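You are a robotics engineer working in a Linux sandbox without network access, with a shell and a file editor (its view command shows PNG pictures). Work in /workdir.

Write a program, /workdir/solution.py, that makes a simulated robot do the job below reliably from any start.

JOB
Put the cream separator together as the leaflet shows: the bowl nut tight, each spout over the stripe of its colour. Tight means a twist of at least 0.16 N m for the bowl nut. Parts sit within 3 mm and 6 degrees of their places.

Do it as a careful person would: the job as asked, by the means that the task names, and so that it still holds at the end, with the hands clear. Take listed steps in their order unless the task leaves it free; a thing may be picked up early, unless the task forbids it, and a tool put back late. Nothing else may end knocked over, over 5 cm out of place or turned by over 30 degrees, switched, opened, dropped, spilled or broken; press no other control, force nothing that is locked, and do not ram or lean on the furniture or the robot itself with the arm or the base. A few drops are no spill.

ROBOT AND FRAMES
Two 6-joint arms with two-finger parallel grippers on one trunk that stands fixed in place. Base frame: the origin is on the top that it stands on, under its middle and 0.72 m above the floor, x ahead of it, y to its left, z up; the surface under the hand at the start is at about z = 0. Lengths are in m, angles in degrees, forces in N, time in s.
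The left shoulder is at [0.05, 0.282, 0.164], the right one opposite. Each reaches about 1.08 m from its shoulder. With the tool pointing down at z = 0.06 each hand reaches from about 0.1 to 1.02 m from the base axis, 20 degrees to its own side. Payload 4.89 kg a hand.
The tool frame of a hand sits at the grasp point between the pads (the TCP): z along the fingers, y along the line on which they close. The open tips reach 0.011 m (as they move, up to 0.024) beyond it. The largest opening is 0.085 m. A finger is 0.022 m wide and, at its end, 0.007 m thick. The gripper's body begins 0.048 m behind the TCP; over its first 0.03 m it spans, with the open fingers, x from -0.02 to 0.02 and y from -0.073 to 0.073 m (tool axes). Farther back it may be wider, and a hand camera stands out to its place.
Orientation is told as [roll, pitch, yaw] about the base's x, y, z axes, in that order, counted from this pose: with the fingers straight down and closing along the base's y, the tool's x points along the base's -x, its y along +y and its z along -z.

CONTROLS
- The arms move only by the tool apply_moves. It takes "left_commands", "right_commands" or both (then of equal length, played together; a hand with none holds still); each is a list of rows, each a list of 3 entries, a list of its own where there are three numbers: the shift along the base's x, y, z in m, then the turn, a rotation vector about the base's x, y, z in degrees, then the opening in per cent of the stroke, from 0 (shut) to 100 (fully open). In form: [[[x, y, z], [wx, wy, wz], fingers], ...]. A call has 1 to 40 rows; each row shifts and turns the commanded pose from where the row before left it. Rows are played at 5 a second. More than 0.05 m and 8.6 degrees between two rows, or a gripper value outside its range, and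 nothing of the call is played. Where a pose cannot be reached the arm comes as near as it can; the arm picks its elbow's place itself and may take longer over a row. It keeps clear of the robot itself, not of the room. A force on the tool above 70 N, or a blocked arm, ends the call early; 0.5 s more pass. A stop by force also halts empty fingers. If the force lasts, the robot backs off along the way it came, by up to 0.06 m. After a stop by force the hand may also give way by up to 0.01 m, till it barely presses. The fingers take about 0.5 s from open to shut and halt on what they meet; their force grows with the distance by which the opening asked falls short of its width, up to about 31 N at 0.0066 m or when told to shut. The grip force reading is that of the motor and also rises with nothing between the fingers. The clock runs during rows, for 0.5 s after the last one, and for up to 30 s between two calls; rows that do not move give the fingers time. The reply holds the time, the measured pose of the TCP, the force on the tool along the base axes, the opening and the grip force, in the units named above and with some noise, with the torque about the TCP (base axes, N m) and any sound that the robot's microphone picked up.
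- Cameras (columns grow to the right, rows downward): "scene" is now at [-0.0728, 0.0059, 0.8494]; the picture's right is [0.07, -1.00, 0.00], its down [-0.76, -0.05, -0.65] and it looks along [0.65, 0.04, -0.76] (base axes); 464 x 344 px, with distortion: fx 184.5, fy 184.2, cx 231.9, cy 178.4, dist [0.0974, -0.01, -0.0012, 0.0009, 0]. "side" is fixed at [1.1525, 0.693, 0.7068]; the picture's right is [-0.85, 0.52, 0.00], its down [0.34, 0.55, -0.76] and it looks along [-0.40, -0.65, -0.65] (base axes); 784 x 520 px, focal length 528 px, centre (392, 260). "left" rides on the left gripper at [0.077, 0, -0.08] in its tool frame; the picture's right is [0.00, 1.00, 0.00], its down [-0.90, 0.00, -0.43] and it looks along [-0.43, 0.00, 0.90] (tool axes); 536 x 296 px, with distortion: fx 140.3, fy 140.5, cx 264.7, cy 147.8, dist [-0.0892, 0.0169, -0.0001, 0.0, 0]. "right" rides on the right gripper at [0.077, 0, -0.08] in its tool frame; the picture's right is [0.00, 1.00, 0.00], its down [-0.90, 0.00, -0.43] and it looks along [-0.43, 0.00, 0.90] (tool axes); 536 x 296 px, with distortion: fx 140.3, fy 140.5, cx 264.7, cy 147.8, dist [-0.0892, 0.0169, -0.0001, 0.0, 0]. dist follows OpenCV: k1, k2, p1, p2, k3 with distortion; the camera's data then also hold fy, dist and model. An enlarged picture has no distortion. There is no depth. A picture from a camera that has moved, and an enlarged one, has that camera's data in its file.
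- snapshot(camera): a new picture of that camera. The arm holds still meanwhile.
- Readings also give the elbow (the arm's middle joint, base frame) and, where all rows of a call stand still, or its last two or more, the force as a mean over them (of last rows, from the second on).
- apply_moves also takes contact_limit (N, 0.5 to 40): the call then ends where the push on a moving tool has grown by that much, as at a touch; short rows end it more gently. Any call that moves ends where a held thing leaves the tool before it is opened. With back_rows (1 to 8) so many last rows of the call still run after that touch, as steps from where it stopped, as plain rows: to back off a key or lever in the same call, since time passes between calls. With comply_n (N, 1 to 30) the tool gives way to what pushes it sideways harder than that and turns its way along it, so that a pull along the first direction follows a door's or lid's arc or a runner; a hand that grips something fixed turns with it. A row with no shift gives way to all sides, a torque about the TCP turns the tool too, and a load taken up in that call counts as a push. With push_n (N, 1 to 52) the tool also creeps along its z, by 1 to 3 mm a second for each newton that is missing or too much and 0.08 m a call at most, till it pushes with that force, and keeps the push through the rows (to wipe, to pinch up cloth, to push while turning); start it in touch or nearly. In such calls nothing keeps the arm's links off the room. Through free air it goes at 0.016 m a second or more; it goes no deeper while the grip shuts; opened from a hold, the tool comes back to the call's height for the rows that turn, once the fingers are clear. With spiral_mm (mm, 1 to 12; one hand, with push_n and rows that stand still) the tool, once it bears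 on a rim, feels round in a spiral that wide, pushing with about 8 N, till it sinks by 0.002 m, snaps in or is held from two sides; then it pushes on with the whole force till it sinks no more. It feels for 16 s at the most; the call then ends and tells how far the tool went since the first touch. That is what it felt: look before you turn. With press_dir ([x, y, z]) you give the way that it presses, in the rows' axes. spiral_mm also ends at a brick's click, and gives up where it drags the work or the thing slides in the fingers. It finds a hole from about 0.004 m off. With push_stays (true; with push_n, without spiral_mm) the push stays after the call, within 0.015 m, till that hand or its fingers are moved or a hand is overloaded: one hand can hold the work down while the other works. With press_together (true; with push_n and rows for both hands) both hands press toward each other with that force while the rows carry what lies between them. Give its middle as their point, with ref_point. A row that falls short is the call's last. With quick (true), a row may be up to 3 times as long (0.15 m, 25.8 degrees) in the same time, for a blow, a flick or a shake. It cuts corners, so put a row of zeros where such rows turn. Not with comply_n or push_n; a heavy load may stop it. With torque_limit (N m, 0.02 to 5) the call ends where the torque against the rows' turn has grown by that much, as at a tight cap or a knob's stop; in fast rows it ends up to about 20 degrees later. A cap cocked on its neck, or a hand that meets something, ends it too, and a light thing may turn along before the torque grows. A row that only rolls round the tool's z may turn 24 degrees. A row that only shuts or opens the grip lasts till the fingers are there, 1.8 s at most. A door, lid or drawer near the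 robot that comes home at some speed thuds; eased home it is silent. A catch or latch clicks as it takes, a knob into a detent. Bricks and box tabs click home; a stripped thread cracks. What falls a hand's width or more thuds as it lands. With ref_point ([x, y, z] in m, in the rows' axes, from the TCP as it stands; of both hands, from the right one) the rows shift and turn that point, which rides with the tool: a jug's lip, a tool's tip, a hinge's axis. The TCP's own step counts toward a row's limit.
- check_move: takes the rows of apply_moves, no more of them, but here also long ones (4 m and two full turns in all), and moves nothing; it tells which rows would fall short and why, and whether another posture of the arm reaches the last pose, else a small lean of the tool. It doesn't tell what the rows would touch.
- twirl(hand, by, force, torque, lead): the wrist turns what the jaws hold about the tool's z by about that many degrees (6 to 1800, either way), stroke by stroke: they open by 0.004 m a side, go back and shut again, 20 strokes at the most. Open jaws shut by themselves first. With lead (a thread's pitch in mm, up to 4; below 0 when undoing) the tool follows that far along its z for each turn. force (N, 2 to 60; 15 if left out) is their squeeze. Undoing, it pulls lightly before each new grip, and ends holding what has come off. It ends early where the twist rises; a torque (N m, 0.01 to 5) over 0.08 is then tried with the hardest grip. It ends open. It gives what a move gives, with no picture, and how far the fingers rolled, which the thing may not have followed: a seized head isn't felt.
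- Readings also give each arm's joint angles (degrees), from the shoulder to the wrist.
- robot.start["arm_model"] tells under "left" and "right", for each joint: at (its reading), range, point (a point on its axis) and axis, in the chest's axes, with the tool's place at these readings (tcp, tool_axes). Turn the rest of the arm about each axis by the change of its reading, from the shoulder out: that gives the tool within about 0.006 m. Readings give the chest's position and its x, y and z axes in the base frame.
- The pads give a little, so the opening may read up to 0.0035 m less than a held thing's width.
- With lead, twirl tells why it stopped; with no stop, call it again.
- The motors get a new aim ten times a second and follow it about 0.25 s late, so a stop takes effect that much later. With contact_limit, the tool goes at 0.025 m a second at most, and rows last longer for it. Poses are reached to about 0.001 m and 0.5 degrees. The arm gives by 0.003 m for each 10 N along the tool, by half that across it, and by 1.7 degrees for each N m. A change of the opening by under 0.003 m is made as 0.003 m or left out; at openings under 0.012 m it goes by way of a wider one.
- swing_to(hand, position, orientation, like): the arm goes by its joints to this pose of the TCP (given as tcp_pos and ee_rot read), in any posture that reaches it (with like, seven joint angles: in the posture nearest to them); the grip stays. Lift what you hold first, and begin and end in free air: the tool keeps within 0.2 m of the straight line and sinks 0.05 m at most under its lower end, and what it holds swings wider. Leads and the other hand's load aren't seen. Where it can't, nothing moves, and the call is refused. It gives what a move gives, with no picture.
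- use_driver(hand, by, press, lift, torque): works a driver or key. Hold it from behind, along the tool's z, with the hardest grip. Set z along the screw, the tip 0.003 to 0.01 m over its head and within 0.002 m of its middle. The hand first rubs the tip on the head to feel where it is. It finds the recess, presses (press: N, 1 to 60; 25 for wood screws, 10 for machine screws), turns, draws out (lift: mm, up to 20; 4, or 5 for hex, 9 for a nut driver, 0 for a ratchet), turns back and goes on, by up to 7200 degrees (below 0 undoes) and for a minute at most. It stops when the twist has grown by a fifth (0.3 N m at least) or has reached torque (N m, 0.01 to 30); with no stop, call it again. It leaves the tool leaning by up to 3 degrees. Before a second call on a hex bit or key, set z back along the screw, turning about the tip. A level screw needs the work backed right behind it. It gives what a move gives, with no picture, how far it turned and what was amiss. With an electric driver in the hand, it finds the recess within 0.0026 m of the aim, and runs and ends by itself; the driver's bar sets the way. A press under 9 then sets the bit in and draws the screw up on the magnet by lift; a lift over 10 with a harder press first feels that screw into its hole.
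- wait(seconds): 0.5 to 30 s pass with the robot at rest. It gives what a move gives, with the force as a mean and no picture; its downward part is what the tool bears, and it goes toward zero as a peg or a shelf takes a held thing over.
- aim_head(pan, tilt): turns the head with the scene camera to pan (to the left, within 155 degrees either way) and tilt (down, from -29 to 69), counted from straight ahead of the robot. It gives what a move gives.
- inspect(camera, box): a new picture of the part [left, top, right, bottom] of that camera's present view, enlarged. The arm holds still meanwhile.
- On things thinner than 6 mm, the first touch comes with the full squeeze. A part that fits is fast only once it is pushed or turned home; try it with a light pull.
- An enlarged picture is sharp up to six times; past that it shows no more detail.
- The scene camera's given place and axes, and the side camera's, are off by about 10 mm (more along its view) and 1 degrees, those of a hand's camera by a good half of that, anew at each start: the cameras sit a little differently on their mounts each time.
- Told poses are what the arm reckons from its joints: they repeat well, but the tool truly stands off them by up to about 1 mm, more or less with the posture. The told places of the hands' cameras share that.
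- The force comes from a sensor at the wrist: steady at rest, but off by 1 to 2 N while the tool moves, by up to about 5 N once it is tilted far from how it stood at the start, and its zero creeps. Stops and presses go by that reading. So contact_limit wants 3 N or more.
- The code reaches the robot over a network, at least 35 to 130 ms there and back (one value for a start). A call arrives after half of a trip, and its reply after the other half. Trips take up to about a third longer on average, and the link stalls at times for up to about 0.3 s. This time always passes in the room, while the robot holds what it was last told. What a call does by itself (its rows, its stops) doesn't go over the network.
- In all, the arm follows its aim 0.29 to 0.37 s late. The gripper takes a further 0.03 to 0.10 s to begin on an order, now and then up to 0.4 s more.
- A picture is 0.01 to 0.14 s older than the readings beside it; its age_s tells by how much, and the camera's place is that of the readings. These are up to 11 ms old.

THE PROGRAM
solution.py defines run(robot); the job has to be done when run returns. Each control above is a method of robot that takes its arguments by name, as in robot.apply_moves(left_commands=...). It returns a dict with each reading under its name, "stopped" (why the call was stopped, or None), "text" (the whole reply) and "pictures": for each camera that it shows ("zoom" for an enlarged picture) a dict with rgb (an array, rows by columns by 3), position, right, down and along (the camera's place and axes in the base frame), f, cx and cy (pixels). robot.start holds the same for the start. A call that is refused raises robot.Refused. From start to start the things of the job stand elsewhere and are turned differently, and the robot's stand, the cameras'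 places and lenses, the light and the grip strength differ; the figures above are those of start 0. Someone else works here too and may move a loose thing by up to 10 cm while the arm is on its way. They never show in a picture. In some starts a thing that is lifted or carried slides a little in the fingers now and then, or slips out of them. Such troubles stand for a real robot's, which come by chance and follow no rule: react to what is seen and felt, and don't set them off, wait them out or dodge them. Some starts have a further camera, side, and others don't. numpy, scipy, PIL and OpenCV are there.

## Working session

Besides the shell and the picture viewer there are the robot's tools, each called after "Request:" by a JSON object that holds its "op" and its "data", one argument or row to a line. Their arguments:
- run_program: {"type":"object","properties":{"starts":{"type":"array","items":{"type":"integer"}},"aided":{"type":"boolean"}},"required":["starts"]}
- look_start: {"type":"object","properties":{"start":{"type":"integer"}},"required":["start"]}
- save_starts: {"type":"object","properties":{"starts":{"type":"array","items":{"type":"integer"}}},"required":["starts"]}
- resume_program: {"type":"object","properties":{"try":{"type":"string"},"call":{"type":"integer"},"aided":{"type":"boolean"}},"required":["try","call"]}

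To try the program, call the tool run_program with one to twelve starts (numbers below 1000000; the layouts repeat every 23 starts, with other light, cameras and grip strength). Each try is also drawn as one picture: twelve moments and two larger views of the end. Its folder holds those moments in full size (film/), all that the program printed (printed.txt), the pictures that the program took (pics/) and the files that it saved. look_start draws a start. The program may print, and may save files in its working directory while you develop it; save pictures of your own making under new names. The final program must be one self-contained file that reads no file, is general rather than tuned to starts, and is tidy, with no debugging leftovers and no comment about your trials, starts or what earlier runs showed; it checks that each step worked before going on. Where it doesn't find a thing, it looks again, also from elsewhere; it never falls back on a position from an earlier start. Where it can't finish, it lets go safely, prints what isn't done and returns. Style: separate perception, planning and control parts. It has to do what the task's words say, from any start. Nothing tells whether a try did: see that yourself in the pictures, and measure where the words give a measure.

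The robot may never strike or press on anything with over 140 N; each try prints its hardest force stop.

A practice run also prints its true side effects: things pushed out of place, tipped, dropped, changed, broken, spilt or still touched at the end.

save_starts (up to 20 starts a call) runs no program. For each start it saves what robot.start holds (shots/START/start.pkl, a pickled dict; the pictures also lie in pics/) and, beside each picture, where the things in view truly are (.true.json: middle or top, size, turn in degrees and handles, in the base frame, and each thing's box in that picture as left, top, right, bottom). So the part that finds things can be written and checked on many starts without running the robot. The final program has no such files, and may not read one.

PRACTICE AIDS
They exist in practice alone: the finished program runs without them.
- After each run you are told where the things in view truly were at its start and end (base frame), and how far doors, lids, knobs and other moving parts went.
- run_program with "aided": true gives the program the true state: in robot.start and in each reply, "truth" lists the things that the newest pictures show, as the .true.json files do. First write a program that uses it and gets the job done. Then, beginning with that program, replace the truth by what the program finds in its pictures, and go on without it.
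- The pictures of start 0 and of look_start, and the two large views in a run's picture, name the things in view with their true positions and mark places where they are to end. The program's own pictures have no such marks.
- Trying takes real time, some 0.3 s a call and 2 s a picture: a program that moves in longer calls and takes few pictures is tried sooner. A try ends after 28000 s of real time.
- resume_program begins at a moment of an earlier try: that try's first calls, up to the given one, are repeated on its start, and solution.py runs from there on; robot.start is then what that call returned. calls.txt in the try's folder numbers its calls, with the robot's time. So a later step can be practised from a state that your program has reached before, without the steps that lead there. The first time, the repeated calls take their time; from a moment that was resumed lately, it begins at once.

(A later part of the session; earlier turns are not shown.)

```bash
cd /workdir && wc -l src/* && ls runs | tail -30
```

```text
   11 src/00_head.py
  242 src/10_geometry.py
   73 src/20_parts.py
  126 src/25_job.py
  151 src/30_vision.py
  116 src/35_fit.py
  278 src/40_scene.py
   67 src/50_arm.py
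  127 src/55_room.py
  173 src/60_plan.py
  113 src/70_hand.py
  167 src/75_crew.py
  201 src/80_fitter.py
   84 src/90_job.py
 1929 total
015_start11
015_start13
015_start14
015_start17
015_start18
015_start2
015_start5
015_start8
015_start9
016_start17
016_start4
017_start0
017_start2
018_start0
018_start2
018_start9
019_start0
019_start9
020_start24
020_start26
020_start27
020_start28
020_start30
020_start31
020_start33
020_start34
020_start36
020_start37
020_start40
020_start41
```

```bash
cd /workdir && cat src/00_head.py src/10_geometry.py src/20_parts.py src/25_job.py
```

```text
"""Puts a cream separator together with a two-armed robot."""

import heapq
from copy import copy
from dataclasses import dataclass, field, replace
from functools import cached_property, lru_cache
from itertools import product

import cv2
import numpy as np
from scipy.spatial.transform import Rotation
# --------------------------------------------------------------------------- geometry

MM = 0.001
UP = np.array([0.0, 0.0, 1.0])
DOWN = np.diag([-1.0, 1.0, -1.0])


def unit(v):
    return v / np.linalg.norm(v, axis=-1, keepdims=True)


def turn(axis, degrees):
    return Rotation.from_euler(axis, degrees, degrees=True).as_matrix()


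def spin(vector):
    """The rotation matrix of a rotation vector in radians."""
    return Rotation.from_rotvec(vector).as_matrix()


def between(a, b):
    """The shortest rotation that takes direction a to direction b."""
    return Rotation.align_vectors([b], [a])[0].as_matrix()


def angle(a, b):
    return float(np.degrees(np.arccos(np.clip(unit(a) @ unit(b), -1, 1))))


def wrap(degrees):
    return (degrees + 180) % 360 - 180


def heading(v):
    return float(np.degrees(np.arctan2(v[1], v[0])))


def level(degrees):
    """The level unit vector with that heading."""
    return np.array([np.cos(np.radians(degrees)), np.sin(np.radians(degrees)), 0.0])


def gap(a, b):
    """The distance between two points as seen from above."""
    return float(np.hypot(a[0] - b[0], a[1] - b[1]))


def tool_axes(yaw, pitch=0.0, roll=0.0):
    """The axes of a tool that points down. A pitch above 0 leans the fingers away from the camera."""
    return turn("z", yaw) @ spin(np.radians([roll, -pitch, 0])) @ DOWN


def tool_angles(R):
    """The yaw, pitch and roll that tool_axes takes to these axes."""
    _, _, z, w = Rotation.from_matrix(R @ DOWN).as_quat()
    yaw = wrap(2 * np.degrees(np.arctan2(z, w)))
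    lean = Rotation.from_matrix(turn("z", -yaw) @ R @ DOWN).as_rotvec(degrees=True)
    return np.array([yaw, -lean[1], lean[0]])


def drum(bottom, radius, height):
    """Points on the two rims of an upright cylinder."""
    rim = np.array([level(degrees) for degrees in range(0, 360, 20)]) * radius + bottom
    return np.vstack([rim, rim + UP * height])


class Pose:
    """A place p and the axes R (as columns) of a frame."""

    def __init__(self, p=(0, 0, 0), R=None):
        self.p = np.array(p, float)
        self.R = np.eye(3) if R is None else np.array(R, float)

    def __mul__(self, other):
        return Pose(self.p + self.R @ other.p, self.R @ other.R)

    def inverse(self):
        return Pose(-self.R.T @ self.p, self.R.T)

    def out(self, points):
        return np.asarray(points) @ self.R.T + self.p

    def into(self, points):
        return (np.asarray(points) - self.p) @ self.R

    def shifted(self, shift):
        return Pose(self.p + shift, self.R)

    def raised(self, height):
        return self.shifted(UP * height)

    def apart(self, other):
        """How far two poses differ: their distance, and that of a turn on a lever of 50 mm."""
        return np.linalg.norm(self.p - other.p) + 0.05 * Rotation.from_matrix(self.R.T @ other.R).magnitude()

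    @property
    def axis(self):
        return self.R[:, 2]

    @property
    def tilt(self):
        return angle(self.axis, UP)

    @property
    def yaw(self):
        return heading(self.R[:, 0])


class Lathe:
    """A turned solid. Its outline is (radius, height) in mm, counter-clockwise; a third entry 0
    marks a corner that shows only as an outline."""

    def __init__(self, outline):
        self.corners = np.array([c[:2] for c in outline], float) * MM
        self.sharp = np.array([len(c) == 2 and c[0] > 0 for c in outline])
        self.sides = np.roll(self.corners, -1, axis=0) - self.corners
        self.normals = unit(self.sides)[:, ::-1] * [1, -1]
        self.real = self.corners[:, 0] + np.roll(self.corners[:, 0], -1) > 0

    @staticmethod
    def _round(rz, phi):
        rz = np.broadcast_to(rz, (len(phi), 2))
        return np.column_stack([rz[:, 0] * np.cos(phi), rz[:, 0] * np.sin(phi), rz[:, 1]])

    def edges(self, eye, spacing):
        """Points on the rims and on the outline as seen from eye, with tangents and normals."""
        found = []
        for k in np.flatnonzero(self.corners[:, 0] > 0):
            count = max(10, int(2 * np.pi * self.corners[k, 0] / spacing))
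            phi = (np.arange(count) + 0.37 * k) * 2 * np.pi / count
            if not self.sharp[k]:
                rays = eye - self._round(self.corners[k], phi)
                phi = phi[np.prod([(self._round(self.normals[j], phi) * rays).sum(1) for j in (k - 1, k)], axis=0) < 0]
            found.append((self._round(self.corners[k], phi), self._round((1, 0), phi + np.pi / 2),
                          self._round(unit(self.normals[k] + self.normals[k - 1]), phi)))
        for k in np.flatnonzero(self.real):
            corner, side, normal = self.corners[k], self.sides[k], self.normals[k]
            count = int(np.linalg.norm(side) / spacing)
            reach = normal[0] * np.hypot(eye[0], eye[1])
            need = normal[0] * corner[0] - normal[1] * (eye[2] - corner[1])
            if count and abs(need) < abs(reach):
                along = corner + side * (np.arange(count)[:, None] + 0.5) / count
                for sign in (-1, 1):
                    phi = np.full(count, np.arctan2(eye[1], eye[0]) + sign * np.arccos(need / reach))
                    found.append((self._round(along, phi), self._round(unit(side), phi), self._round(normal, phi)))
        return [np.vstack(column) for column in zip(*found)]

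    def surface(self, spacing):
        """Points spread evenly over the surface, with their normals."""
        found = []
        for k in np.flatnonzero(self.real):
            rows = max(1, round(np.linalg.norm(self.sides[k]) / spacing))
            for row in range(rows):
                rz = self.corners[k] + self.sides[k] * (row + 0.5) / rows
                count = max(4, int(2 * np.pi * rz[0] / spacing))
                phi = (np.arange(count) + 0.37 * row) * 2 * np.pi / count
                found.append((self._round(rz, phi), self._round(self.normals[k], phi)))
        return [np.vstack(column) for column in zip(*found)]

    def hides(self, points, eye):
        """Whether the solid lies between each point and the eye."""
        ray = eye - points
        (r0, z0), (dr, dz) = self.corners[self.real].T, self.sides[self.real].T
        dz = np.where(np.abs(dz) < 1e-6, 1e-6, dz)
        share0, share1 = (points[:, 2:] - z0) / dz, ray[:, 2:] / dz
        wide0, wide1 = r0 + dr * share0, dr * share1
        a = (ray[:, :2] ** 2).sum(1, keepdims=True) - wide1 ** 2
        b = (ray[:, :2] * points[:, :2]).sum(1, keepdims=True) - wide0 * wide1
        c = (points[:, :2] ** 2).sum(1, keepdims=True) - wide0 ** 2
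        hidden = np.zeros(len(points), bool)
        with np.errstate(invalid="ignore", divide="ignore"):
            root = np.sqrt(b * b - a * c)
            for t in ((-b - root) / a, (-b + root) / a):
                share = share0 + t * share1
                hidden |= ((t > 0) & (t < 1) & (share >= 0) & (share <= 1)).any(1)
        return hidden

    def distance(self, points):
        """How far the points lie outside the solid; below 0 within it."""
        rz = np.column_stack([np.hypot(points[:, 0], points[:, 1]), points[:, 2]])[:, None] - self.corners
        share = np.clip((rz * self.sides).sum(2) / (self.sides ** 2).sum(1), 0, 1)
        far = np.linalg.norm(rz - share[..., None] * self.sides, axis=2)[:, self.real].min(1)
        dr, dz = self.sides.T
        crossed = ((rz[..., 1] > 0) != (rz[..., 1] > dz)) & ((rz[..., 0] * dz - rz[..., 1] * dr) * dz < 0)
        return np.where(crossed.sum(1) % 2, -far, far)


class Block:
    """A box between two corners, given in m."""

    def __init__(self, low, high):
        self.low, self.high = np.array(low, float), np.array(high, float)

    @property
    def corners(self):
        return np.array(list(product(*zip(self.low, self.high))))

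    def _grid(self, spacing):
        """Points all over the box, and for each the faces that it lies on (-1, 0 or 1 along each axis)."""
        counts = np.ceil((self.high - self.low) / spacing).astype(int)
        index = np.indices(counts + 1).reshape(3, -1).T
        return self.low + (self.high - self.low) * index / counts, (index == counts) * 1.0 - (index == 0)

    def edges(self, eye, spacing):
        points, faces = self._grid(spacing)
        on = np.abs(faces).sum(1) == 2
        return points[on], 1 - np.abs(faces[on]), unit(faces[on])

    def surface(self, spacing):
        points, faces = self._grid(spacing)
        on = faces.any(1)
        return points[on], unit(faces[on])

    def hides(self, points, eye):
        ray = eye - points
        t = (np.array([self.low, self.high])[:, None] - points) / np.where(ray == 0, 1e-9, ray)
        enter, leave = t.min(0).max(1), t.max(0).min(1)
        return (enter < leave) & (leave > 0) & (enter < 1)

    def distance(self, points):
        beyond = np.maximum(self.low - points, points - self.high)
        return np.linalg.norm(np.maximum(beyond, 0), axis=1) + np.minimum(beyond.max(1), 0)


class Shape:
    """A rigid body made of solids, each given alone or as (solid, its pose in the body)."""

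    def __init__(self, *pieces, spacing=0.004):
        self.pieces = [piece if isinstance(piece, tuple) else (piece, Pose()) for piece in pieces]
        skins = [(place, *solid.surface(spacing)) for solid, place in self.pieces]
        self.skin = np.vstack([place.out(points) for place, points, _ in skins])
        self.normals = np.vstack([normals @ place.R.T for place, _, normals in skins])
        self.bounds = Block(self.skin.min(0) - spacing / 2, self.skin.max(0) + spacing / 2)
        self.middle = (self.bounds.low + self.bounds.high) / 2
        self.radius = np.linalg.norm(self.skin - self.middle, axis=1).max() + spacing

    @cached_property
    def parts(self):
        return [Shape(piece) for piece in self.pieces]

    def distance(self, points):
        return np.min([solid.distance(place.into(points)) for solid, place in self.pieces], axis=0)
# --------------------------------------------------------------------------- models: the gripper and the parts

STROKE = 0.0853


def finger_reach(width):
    """How far the finger tips stand out beyond the TCP at an opening."""
    return float(min(0.0241, np.sqrt(0.05715 ** 2 - (width / 2 - 0.0052) ** 2) - 0.0321))


def finger_blocks(width, grown=0.0):
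    """Boxes in the tool frame that cover the fingers and the palm; the two pads come first."""
    tip, half = finger_reach(width), width / 2
    one = [((-0.011, half, tip - 0.038), (0.011, half + 0.0075, tip)),
           ((-0.009, half + 0.002, tip - 0.04), (0.009, half + 0.014, tip - 0.013)),
           ((-0.02, half, tip - 0.055), (0.02, half + 0.018, tip - 0.037)),
           ((-0.014, half + 0.018, tip - 0.055), (0.014, half + 0.033, tip - 0.037)),
           ((-0.02, min(half, 0.014), -0.095), (0.02, min(half + 0.055, 0.074), tip - 0.052))]
    boxes = [box for lo, hi in one for box in ((lo, hi), ((lo[0], -hi[1], lo[2]), (hi[0], -lo[1], hi[2])))]
    boxes.append(((-0.022, -0.045, -0.08), (0.022, 0.045, -0.048)))
    return [Block(np.array(lo) - grown, np.array(hi) + grown) for lo, hi in boxes]


HOUSING = [Block((-0.034, -0.034, -0.125), (0.034, 0.034, -0.082)),
           Block((0.064, -0.018, -0.12), (0.102, 0.018, -0.078)),
           Block((0.034, -0.01, -0.132), (0.07, 0.01, -0.105)),
           Block((-0.058, -0.022, -0.125), (-0.034, 0.022, -0.073))]


def spout(height):
    """The outlet tube of a spout; it points along the part's x."""
    return Lathe([(0, 0), (9.4, 0, 0), (9.4, 70), (6.4, 70), (6.4, 60, 0), (0, 60)]), Pose(
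        (0.0475, 0, height * MM), turn("y", 90))


def post(radius, height):
    return Lathe([(0, 0), (radius, 0), (radius, height), (0, height)])


BASE = Shape(Lathe([(0, 0), (70, 0), (70, 10), (62.3, 13.8, 0), (62, 58, 0), (57.5, 66.5, 0), (54, 70.2),
                    (44.4, 70.2, 0), (44.4, 73, 0), (42, 76.3), (4.5, 76.3, 0), (4.5, 85.7, 0), (2.5, 89.7, 0),
                    (0, 90.5)]))
FOOT = Shape(Lathe([(0, 0), (15, 0, 0), (15, 10, 0), (36, 11), (36, 15.6), (29, 15.6, 0), (29, 17.7), (27, 19.7),
                    (5.8, 19.7, 0), (5.8, 80.7), (6, 93, 0), (5, 96), (0, 96)]))
RING = Shape(Lathe([(30, 0), (35.5, 0), (35.5, 4.8), (30, 4.8)]), spacing=0.003)
DISTRIBUTOR = Shape(Lathe([(6.5, 0, 0), (26, 0), (26, 2), (16.3, 15), (11, 15, 0), (11, 52, 0), (9, 58), (6.5, 58)]))
DISC = Shape(Lathe([(11.6, 16.5), (11.6, 14.5, 0), (26, 0, 0), (29, 0), (29, 2), (16.5, 16.5)]))
TOP_CONE = Shape(Lathe([(26, 0, 0), (29, 0), (29, 2), (16.5, 16.5), (14.8, 16.5, 0), (14.8, 27), (11.6, 27),
                        (11.6, 14.5, 0)]))
HOOD = Shape(Lathe([(33, 0, 0), (35.5, 0), (35.5, 34.5), (19.5, 51.5), (19.5, 62.7), (18.5, 63.7), (6.8, 63.7),
                    (6.8, 60, 0), (17, 60, 0), (17, 50, 0), (33, 33, 0)]))
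NUT = Shape(Lathe([(6.3, 0), (14.7, 0), (14.7, 13.2), (6.3, 13.2)]), spacing=0.003)
MILK_SPOUT = Shape(Lathe([(44.7, 0, 0), (48.6, 0), (48.6, 86.3), (44.7, 86.3), (44.7, 64, 0), (40, 64, 0), (24.3, 83),
                          (24.3, 80, 0), (40, 61, 0), (44.7, 61, 0)]), spout(73))
CREAM_SPOUT = Shape(Lathe([(44, 0, 0), (44, 6.4, 0), (48.6, 6.4), (48.6, 34), (44.9, 34), (44.9, 10, 0), (38, 10, 0),
                           (20, 21), (20, 18, 0), (38, 7, 0), (41, 7, 0), (41, 0, 0)]), spout(20))
CHAMBER = Shape(Lathe([(0, 0), (44, 0, 0), (44, 6.6, 0), (48.5, 6.6), (48.5, 44.6), (44.8, 44.6), (44.8, 10.6), (0, 10.6)]))
FLOAT = Shape(Lathe([(0, 0), (39, 0), (39, 10.7), (8, 13.4), (8, 26.5), (5.9, 28.4), (0, 28.4)]))
TANK = Shape(Lathe([(0, 0), (44, 0, 0), (44, 7, 0), (52, 7, 0), (75, 25, 0), (88, 45, 0), (92.1, 80.5), (88.8, 80.5),
                    (85, 47, 0), (72, 27, 0), (48.5, 10.3), (11.8, 10.3, 0), (11.8, 32.5), (8, 32.5), (5.6, 28, 0),
                    (5.6, 10.2, 0), (0, 10.2)]), spacing=0.005)
STOPPER = Shape(Lathe([(0, 0), (3, 0), (5, 5, 0), (5, 60, 0), (0, 60)]),
                Lathe([(0, 60), (6.5, 60), (11, 65, 0), (11, 80, 0), (8, 83), (0, 83)]), spacing=0.003)
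HOLDER = Shape(Lathe([(5.9, 0, 0), (24, 0), (24, 28.2), (5.9, 28.2)]))
PEG = Shape(post(13, 28))
RAILS = Shape(Block((-0.04, -0.024, 0), (0.04, -0.016, 0.012)), Block((-0.04, 0.016, 0), (0.04, 0.024, 0.012)))
LEAFLET = Shape(Block((-0.003, -0.211, 0), (0, 0.211, 0.3)), spacing=0.012)
LEAFLET_ROOM = Shape(Block((-0.008, -0.216, 0), (0.005, 0.216, 0.305)), spacing=0.1)
DASHER = Shape(Lathe([(0, 131), (28, 131, 0), (28, 137), (15, 137, 0), (15, 158.5), (4, 158.5), (4, 137, 0), (0, 137)]))
DASHER_BLADES = Shape(post(58, 143), spacing=0.02)
OPEN_HAND = Shape(*finger_blocks(STROKE), *HOUSING, spacing=0.03)
TURNING_HAND = Shape(Lathe([(0, -160), (106, -160), (106, -76), (78, -76), (78, -28), (58, -28), (58, -13), (36, -13),
                            (36, 24), (0, 24)]), spacing=0.02)
# --------------------------------------------------------------------------- models: how parts are held and where they go

BOARD = 0.010
KNOB = 0.0725
THREAD_LEAD = 0.00175
NUT_RUN = 0.011


@dataclass(frozen=True)
class Grip:
    """A way to hold a part. The pads close to a width round a point at some height in the part: on its axis,
    or on its wall at a radius. That point lies some depth behind their tips and aside from their middle.
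    The part may be let go up to some drop over its place, and lean by some slack in degrees."""
    height: float
    depth: float
    width: float
    opening: float
    pitches: tuple
    radius: float = 0.0
    aside: float = 0.0
    drop: float = 0.0
    slack: float = 0.0
    fits: bool = True

    @property
    def squeeze(self):
        return max(0.0, self.width - 0.012)

    def point(self, pitch):
        """The held point in the tool's frame."""
        return np.array([np.sign(pitch) * self.aside, 0, finger_reach(self.width) - self.depth])

    def tool(self, azimuth, pitch, wall=1):
        """The tool's pose in the part's frame."""
        R = tool_axes(azimuth, pitch)
        return Pose(UP * self.height + R[:, 1] * wall * self.radius - R @ self.point(pitch), R)


def either(*pitches):
    return tuple(signed for pitch in pitches for signed in dict.fromkeys((pitch, -pitch)))


def wall_grip(rim):
    return Grip(rim, 0.010, 0.005, 0.016, (-20, -10, 20, 10, -30, 30, 0), radius=0.0467)


RIM_GRIPS = (Grip(0.001, 0.005, 0.058, 0.070, either(0, 10, 20, 30), drop=0.024),
             Grip(0.001, 0.005, 0.058, 0.070, either(42, 50), aside=0.005, drop=0.024),
             Grip(0.001, 0.0012, 0.058, 0.068, (0,), drop=0.024))


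@dataclass(eq=False)
class Kind:
    """A kind of thing: its shape, its colour as log(red / green) and log(blue / green), and its grips.
    It waits with its bottom at some height, maybe on a perch."""
    name: str
    shape: Shape
    hue: tuple
    grips: tuple = ()
    count: int = 1
    height: float = BOARD
    perch: Shape = None
    has_tube: bool = False

    @property
    def body(self):
        return self.shape.parts[0] if self.has_tube else self.shape


STEEL, BRASS = (0.12, -0.12), (0.35, -0.56)
base = Kind("stand", BASE, (0.43, -0.14))
foot = Kind("bowl foot", FOOT, STEEL, (Grip(0.070, 0.016, 0.012, 0.040, either(0, 10, 20, 30)),))
ring = Kind("rubber ring", RING, (0.68, -0.23), height=0.022, perch=RAILS, grips=tuple(
    Grip(height, 0, 0.0055, 0.015, either(48, 43), radius=0.03275, aside=0.011, drop=0.012, slack=4)
    for height in (-0.0015, 0.0003)))
distributor = Kind("distributor", DISTRIBUTOR, BRASS, (Grip(0.042, 0.016, 0.022, 0.045, either(0, 10, 20, 30)),))
disc = Kind("cone disc", DISC, STEEL, RIM_GRIPS, count=8, height=0.022, perch=PEG)
top_cone = Kind("green top cone", TOP_CONE, (-0.22, -0.35), height=0.022, perch=PEG,
                grips=(Grip(0.0225, 0.004, 0.0296, 0.045, either(0, 10, 18)), *RIM_GRIPS))
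hood = Kind("bowl hood", HOOD, STEEL, (Grip(0.0595, 0.005, 0.0387, 0.055, either(0, 10, 20)),
                                       Grip(0.026, 0.007, 0.0707, STROKE, either(20, 30))))
nut = Kind("bowl nut", NUT, BRASS, (Grip(0.007, 0.005, 0.0294, 0.045, (0,)),
                                    Grip(0.009, 0.004, 0.0294, 0.045, either(12, 24), aside=0.003, fits=False)))
milk_spout = Kind("blue spout", MILK_SPOUT, (-0.12, 0.09), (wall_grip(0.0863),), has_tube=True)
cream_spout = Kind("yellow spout", CREAM_SPOUT, (0.26, -0.66), (wall_grip(0.034),), has_tube=True)
chamber = Kind("float chamber", CHAMBER, STEEL, (wall_grip(0.0446),))
tin_float = Kind("float", FLOAT, STEEL, (Grip(0.0215, 0.005, 0.016, 0.032, either(0, 10, 20, 28)),
                                         Grip(0.0215, 0.005, 0.016, 0.032, either(42), aside=0.005)))
tank = Kind("milk tank", TANK, (0.06, -0.05), (Grip(0.023, 0.008, 0.0239, 0.040, either(0, 10, 18)),))
stopper = Kind("stopper", STOPPER, STEEL,
               (Grip(KNOB, 0.0055, 0.022, 0.040, either(45, 55, 35, 65, 20), aside=-0.005),
                Grip(KNOB, 0.0055, 0.022, 0.036, either(90, 75, 105), fits=False),
                Grip(0.044, 0.003, 0.010, 0.024, either(90, 70, 110), fits=False)), height=0.0)
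holder = Kind("stopper's holder", HOLDER, (0.22, -0.14))
dasher = Kind("dasher", DASHER, (0.19, -0.12), height=0.0)
ON_BOARD = (foot, ring, distributor, disc, top_cone, hood, nut, milk_spout, cream_spout, chamber, tin_float, tank, holder)
HOOD_HOLD = Grip(0.0175, 0.008, 0.0707, STROKE, (75, 79))


@dataclass
class Step:
    """A step of the leaflet. The part goes onto another one; its bottom meets that one's mouth on its way
    down to the seat (both counted from the stand's bottom). A screwed part is turned on by some degrees.
    A step is blind if the part hides the mouth from the hand's camera. A seated part may seem too high by some doubt."""
    kind: Kind
    onto: Kind
    mouth: float
    seat: float
    screw: float = 0.0
    blind: bool = False
    doubt: float = 0.002


STEPS = (Step(foot, base, 0.0905, 0.0761),
         Step(ring, foot, 0.101, 0.0917, doubt=0.005),
         Step(distributor, foot, 0.1721, 0.0957),
         *(Step(disc, distributor, 0.1721, 0.098 + 0.00315 * k) for k in range(disc.count)),
         Step(top_cone, distributor, 0.1721, 0.1227),
         Step(hood, foot, 0.1721, 0.0975),
         Step(nut, foot, 0.174, 0.172, screw=150),
         Step(milk_spout, base, 0.0783, 0.070),
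         Step(cream_spout, milk_spout, 0.1563, 0.1502),
         Step(chamber, cream_spout, 0.1842, 0.178),
         Step(tin_float, chamber, 0.1984, 0.1884),
         Step(tank, chamber, 0.2226, 0.2159, blind=True),
         Step(stopper, tank, 0.2484, 0.2261))
```

```bash
cd /workdir && cat src/30_vision.py src/35_fit.py
```

```text
# --------------------------------------------------------------------------- perception: pictures

def sample(image, uv):
    """The image's values at the pixels uv (any leading shape)."""
    flat = uv.reshape(-1, 2).astype(np.float32)
    count, columns = len(flat), 4096
    if count > columns:
        flat = np.pad(flat, ((0, -count % columns), (0, 0))).reshape(-1, columns, 2)
    else:
        flat = np.pad(flat, ((0, 1), (0, 0)))[None]
    values = cv2.remap(image, flat, None, cv2.INTER_LINEAR, borderMode=cv2.BORDER_CONSTANT)
    return values.reshape(-1, *image.shape[2:])[:count].reshape(uv.shape[:-1] + image.shape[2:])


class View:
    """An undistorted picture with its camera, and the hand that carries the camera."""

    def __init__(self, picture, mount=None, tool=None, width=0.085):
        self.rgb = np.asarray(picture["rgb"])[..., :3].astype(np.float32)
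        axes = np.column_stack([picture["right"], picture["down"], picture["along"]])
        self.told = Pose(picture["position"], Rotation.from_matrix(axes).as_matrix())
        self.f, self.centre = picture["f"], np.array([picture["cx"], picture["cy"]]) - 0.5
        self.size = np.array(self.rgb.shape[1::-1])
        self.tool, self.width = tool, width
        self._slopes, self._fields = None, {}
        self.mount(mount or Pose())

    def mount(self, mount):
        """Takes the camera to sit that far off its told place."""
        self.camera, self._mask = self.told * mount, None

    def project(self, points):
        q = self.camera.into(points)
        return q[..., :2] / np.maximum(q[..., 2:], 1e-3) * self.f + self.centre

    def pixel_size(self, point):
        return max(self.camera.into(point)[2], 0.02) / self.f

    def frames(self, points, margin):
        """Whether the points lie in the picture, by a margin in pixels."""
        uv = self.project(points)
        return ((uv >= margin) & (uv < self.size - margin)).all(-1) & (self.camera.into(points)[..., 2] > 0.02)

    def shows(self, points):
        """Whether the points lie in the picture and are not behind the fingers."""
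        shown = self.frames(points, 3)
        if self.tool is not None and shown.any():
            column, row = self.project(points[shown]).astype(int).T
            eye, inside = self.tool.into(self.camera.p), self.tool.into(points[shown])
            doubtful = np.flatnonzero(self.finger_mask[row, column])
            hidden = np.zeros(len(inside), bool)
            for block in finger_blocks(self.width, 0.0015) if len(doubtful) else ():
                hidden[doubtful] |= block.hides(inside[doubtful], eye)
            shown[shown] = ~hidden
        return shown

    @property
    def finger_mask(self):
        if self._mask is None:
            self._mask = np.zeros(self.rgb.shape[:2], np.uint8)
            for block in finger_blocks(self.width, 0.0015):
                outline = np.clip(self.project(self.tool.out(block.surface(1.0)[0])), -1e4, 1e4)
                cv2.fillConvexPoly(self._mask, cv2.convexHull(outline.astype(np.int32)), 1)
        return self._mask

    @property
    def slopes(self):
        """Slopes of brightness and of two colour differences, along columns and along rows."""
        if self._slopes is None:
            log = np.log(self.rgb + 12)
            grey = cv2.GaussianBlur(log.mean(2), (0, 0), 0.8)
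            hues = cv2.GaussianBlur(np.diff(log, axis=2), (0, 0), 1.1) * 1.5
            planes = np.dstack([grey, hues])
            self._slopes = [cv2.Scharr(planes, cv2.CV_32F, *way, scale=1 / 32) for way in ((1, 0), (0, 1))]
            strength = np.sqrt(sum((s ** 2).sum(2) for s in self._slopes))
            self.noise = max(0.004, float(np.percentile(strength[::3, ::3], 35)))
        return self._slopes

    def field(self, blur):
        """How clearly an edge runs through each pixel, as cosine and sine of twice its normal's angle."""
        blur = max(0.5, round(blur * 2) / 2)
        if blur not in self._fields:
            gx, gy = self.slopes
            xx, yy, xy = (gx * gx).sum(2), (gy * gy).sum(2), (gx * gy).sum(2)
            raw = np.dstack([xx - yy, 2 * xy]) / (xx + yy + (4 * self.noise) ** 2)[..., None]
            self._fields[blur] = cv2.GaussianBlur(raw, (0, 0), blur)
        return self._fields[blur]

    def normals(self, points, tangents):
        along = unit(self.project(points + tangents * 1e-4) - self.project(points) + 1e-12)
        return along[:, ::-1] * [1, -1]

    def visible(self, points, normals, solids):
        """Whether the points can be seen past the solids, given as (shape, pose)."""
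        seen = self.shows(points)
        lifted, rays = points + normals * 0.00008, unit(points - self.camera.p)
        for shape, pose in solids:
            aside = np.linalg.norm(np.cross(rays, pose.out(shape.middle) - self.camera.p), axis=1)
            for solid, place in shape.pieces:
                doubtful = seen & (aside < shape.radius)
                if doubtful.any():
                    frame = pose * place
                    seen[doubtful] = ~solid.hides(frame.into(lifted[doubtful]), frame.into(self.camera.p))
        return seen

    def edges(self, shape, pose, spacing, others=()):
        """The points and tangents of the edges of a shape that this picture should show."""
        found = []
        for solid, place in shape.pieces:
            frame = pose * place
            points, tangents, normals = solid.edges(frame.into(self.camera.p), spacing)
            found.append((frame.out(points), tangents @ frame.R.T, normals @ frame.R.T))
        points, tangents, normals = (np.vstack(column) for column in zip(*found))
        seen = self.visible(points, normals, [(shape, pose), *others])
        return points[seen], tangents[seen]

    def colours(self, shape, pose, others=()):
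        """The colours of the picture where it should show the shape's surface."""
        points, normals = pose.out(shape.skin), shape.normals @ pose.R.T
        facing = (unit(self.camera.p - points) * normals).sum(1) > 0.3
        points, normals = points[facing], normals[facing]
        return sample(self.rgb, self.project(points[self.visible(points, normals, [(shape, pose), *others])]))

    def agreement(self, points, tangents, blur, shifts=np.zeros((1, 3))):
        """For each shift and each edge point, how clearly the picture has that edge there (-1 to 1)."""
        n = self.normals(points, tangents)
        doubled = np.column_stack([n[:, 0] ** 2 - n[:, 1] ** 2, 2 * n[:, 0] * n[:, 1]]).astype(np.float32)
        q = self.camera.into(points).astype(np.float32)[None] + (shifts @ self.camera.R).astype(np.float32)[:, None]
        uv = q[..., :2] * (self.f / np.maximum(q[..., 2:], 1e-3)) + self.centre.astype(np.float32)
        return np.einsum("knc,nc->kn", sample(self.field(blur), uv), doubled)

    def offsets(self, points, tangents, span):
        """For each edge point the distance in pixels to the picture's edge within span, how sure that
        is, and the change of that distance with the point's place."""
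        uv, n = self.project(points), self.normals(points, tangents)
        steps = np.arange(-span, span + 0.01, 0.5)
        line = uv[:, None] + steps[:, None] * n[:, None]
        strip = line[:, :, None] + np.array([-1.5, 0, 1.5])[:, None] * (n[:, ::-1] * [1, -1])[:, None, None]
        gx, gy = (sample(s, strip).mean(2) for s in self.slopes)
        nx, ny = n[:, 0, None, None], n[:, 1, None, None]
        across = np.linalg.norm(gx * nx + gy * ny, axis=2)
        aslant = np.linalg.norm(gx * ny - gy * nx, axis=2)[:, 1:-1]
        left, middle, right = across[:, :-2], across[:, 1:-1], across[:, 2:]
        sure = middle ** 2 / (middle ** 2 + (3 * self.noise) ** 2)
        sure *= (middle >= left) & (middle > right) & (aslant < 0.6 * middle)
        best = np.argmax(sure * middle ** 0.25 * np.exp(-(steps[1:-1] / span) ** 2), axis=1)
        left, middle, right, sure = (a[np.arange(len(best)), best] for a in (left, middle, right, sure))
        offset = steps[1:-1][best] + 0.25 * (left - right) / np.minimum(left - 2 * middle + right, -1e-9)
        q = self.camera.into(points)
        slope = np.column_stack([n, -(n * q[:, :2]).sum(1) / q[:, 2]]) * self.f / q[:, 2:]
        return np.where(sure > 0, offset, 0), sure, slope @ self.camera.R.T
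# --------------------------------------------------------------------------- perception: fitting shapes to pictures


@dataclass
class Fit:
    """Where a shape lies, and the share of its edges that the pictures confirm."""
    pose: Pose
    support: float
    count: int


def spread(shift, tilt=0.0, yaw=0.0):
    """How far a pose may be off: along three axes in mm, then about them in degrees."""
    return np.concatenate([np.broadcast_to(shift, 3) * MM, np.radians([*np.broadcast_to(tilt, 2), yaw])]) + 1e-7


def edge_terms(view, shape, pose, frame, span, others=()):
    """The normal equations of the small shift and turn, in a frame, that bring the shape's edges onto
    those of the picture; then how many edge points were found, and how many were looked for."""
    spacing = max(3 * view.pixel_size(frame.p), 0.0012)
    points, tangents = view.edges(shape, pose, spacing, others)
    if len(points) < 6:
        return np.zeros((6, 6)), np.zeros(6), 0.0, 0
    offsets, sure, slopes = view.offsets(points, tangents, span + 0.5)
    weights = sure * np.clip(1 - (offsets / span) ** 2, 0, 1) ** 2
    rows = np.hstack([slopes @ frame.R, np.cross(points - frame.p, slopes) @ frame.R])
    return (rows.T * weights) @ rows, rows.T @ (weights * offsets), weights.sum(), len(points)


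def fit(views, shape, pose, leeway, others=(), frame=None, reach=0.002):
    """Moves a shape onto the pictures' edges that lie within some reach of its own. Its leeway counts
    in the frame, if one is given."""
    frame, moved = frame or Pose(pose.out(shape.middle)), np.zeros(6)
    for within in np.geomspace(reach, 0.0005, 3 + int(reach / 0.001)).tolist() + [0.0005]:
        spans = [np.clip(round(2 * within / view.pixel_size(frame.p)) / 2, 2, 20) for view in views]
        terms = [edge_terms(view, shape, pose, frame, span, others) for view, span in zip(views, spans)]
        matrix, pull, found, count = (sum(column) for column in zip(*terms))
        trust = 16 / np.mean(spans) ** 2 * min(1.0, 60 / max(found, 1.0))
        step = np.linalg.solve(trust * matrix + np.diag(leeway ** -2), trust * pull - moved / leeway ** 2)
        moved += step
        pose = frame * Pose(step[:3], spin(step[3:])) * frame.inverse() * pose
    return Fit(pose, found / (count + 4), count)


def scan(views, shape, pose, shifts, step, others=()):
    """How well the pictures agree with the shape at each shift of its pose."""
    total, count = np.zeros(len(shifts)), 12
    for view in views:
        size = view.pixel_size(pose.out(shape.middle))
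        points, tangents = view.edges(shape, pose, max(4 * size, min(shape.radius / 5, 0.012)), others)
        if len(points):
            total += view.agreement(points, tangents, 0.45 * step / size, shifts).sum(1)
            count += len(points)
    return total / count


def lattice(spans, step):
    """Shifts on a grid, within so much to either side along the three axes."""
    return np.array(list(product(*(np.arange(-int(span / step), int(span / step) + 1) * step for span in spans))))


def locate(views, shape, poses, spans, leeway, others=(), frame=None, step=0.001):
    """Fits a shape that lies near one of some poses, within a span along each of the base's axes."""
    if not views:
        return Fit(poses[0], 0.0, 0)
    step = max(step, max(spans) / 10, 1.5 * min(view.pixel_size(poses[0].out(shape.middle)) for view in views))
    shifts = lattice(spans, step)
    scores = [scan(views, shape, pose, shifts, step, others) for pose in poses]
    fits = []
    for k in np.argsort([-score.max() for score in scores])[:3]:
        shift = shifts[scores[k].argmax()]
        fits.append(fit(views, shape, poses[k].shifted(shift), leeway, others, frame and frame.shifted(shift), 1.3 * step))
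    return max(fits, key=lambda found: found.support)


def sweep(views, shape, rests, region, wanted, is_free):
    """The likeliest free poses of a shape that lies in a region (a block) in one of the poses of rest."""
    step = float(np.clip(shape.radius / 14, 0.002, 0.004))
    shifts, cell = lattice((10 * step, 10 * step, 0), step * 0.999), 21 * step
    peaks = []
    for x, y in product(*(np.arange(region.low[k] + cell / 2, region.high[k] + cell / 2, cell) for k in (0, 1))):
        near = [view for view in views if view.frames((x, y, rests[0].p[2]), -15)]
        for rest in rests if near else ():
            pose = rest.shifted((x, y, 0))
            scores = scan(near, shape, pose, shifts, step)
            peaks.append((scores.max(), pose.shifted(shifts[scores.argmax()])))
    best = []
    for _, pose in sorted(peaks, key=lambda peak: -peak[0]):
        if len(best) < wanted and all(gap(pose.p, p.p) > 0.012 or angle(pose.axis, p.axis) > 30 for p in best):
            best += [pose] * is_free(pose)
    return best


def calibrate(views, shape, pose, mount):
    """The camera's true seat on its hand and the shape's pose, from views of it from several sides."""
    leeway = np.concatenate([spread((30, 30, 0.05)), spread(8, 0.8, 0.8)])
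    own, moved = [], np.zeros(12)
    for view in views:
        view.mount(mount)
        own.append(locate([view], shape, [pose], (0.03, 0.03, 0.012), spread(20)).pose)
    for span in (2, 4, 3, 2, 2, 1.5):
        matrix, pull = np.diag(leeway ** -2), -moved / leeway ** 2
        for view, seen in zip(views, own):
            terms = edge_terms(view, shape, seen, Pose(seen.p), span)
            R, lever = view.camera.R, np.cross(np.eye(3), seen.p - view.camera.p)
            rows = np.hstack([np.eye(6), -np.block([[R, -lever @ R], [np.zeros((3, 3)), R]])])
            trust = 4 * min(1.0, 60 / max(terms[2], 1.0))
            matrix += trust * rows.T @ terms[0] @ rows
            pull += trust * rows.T @ (terms[1] + terms[0][:, :3] @ (seen.p - pose.p))
        step = np.linalg.solve(matrix, pull)
        moved += step
        pose, mount = pose.shifted(step[:3]), mount * Pose(step[6:9], spin(step[9:]))
        own = [pose] * len(views)
        for view in views:
            view.mount(mount)
    return mount, pose
```

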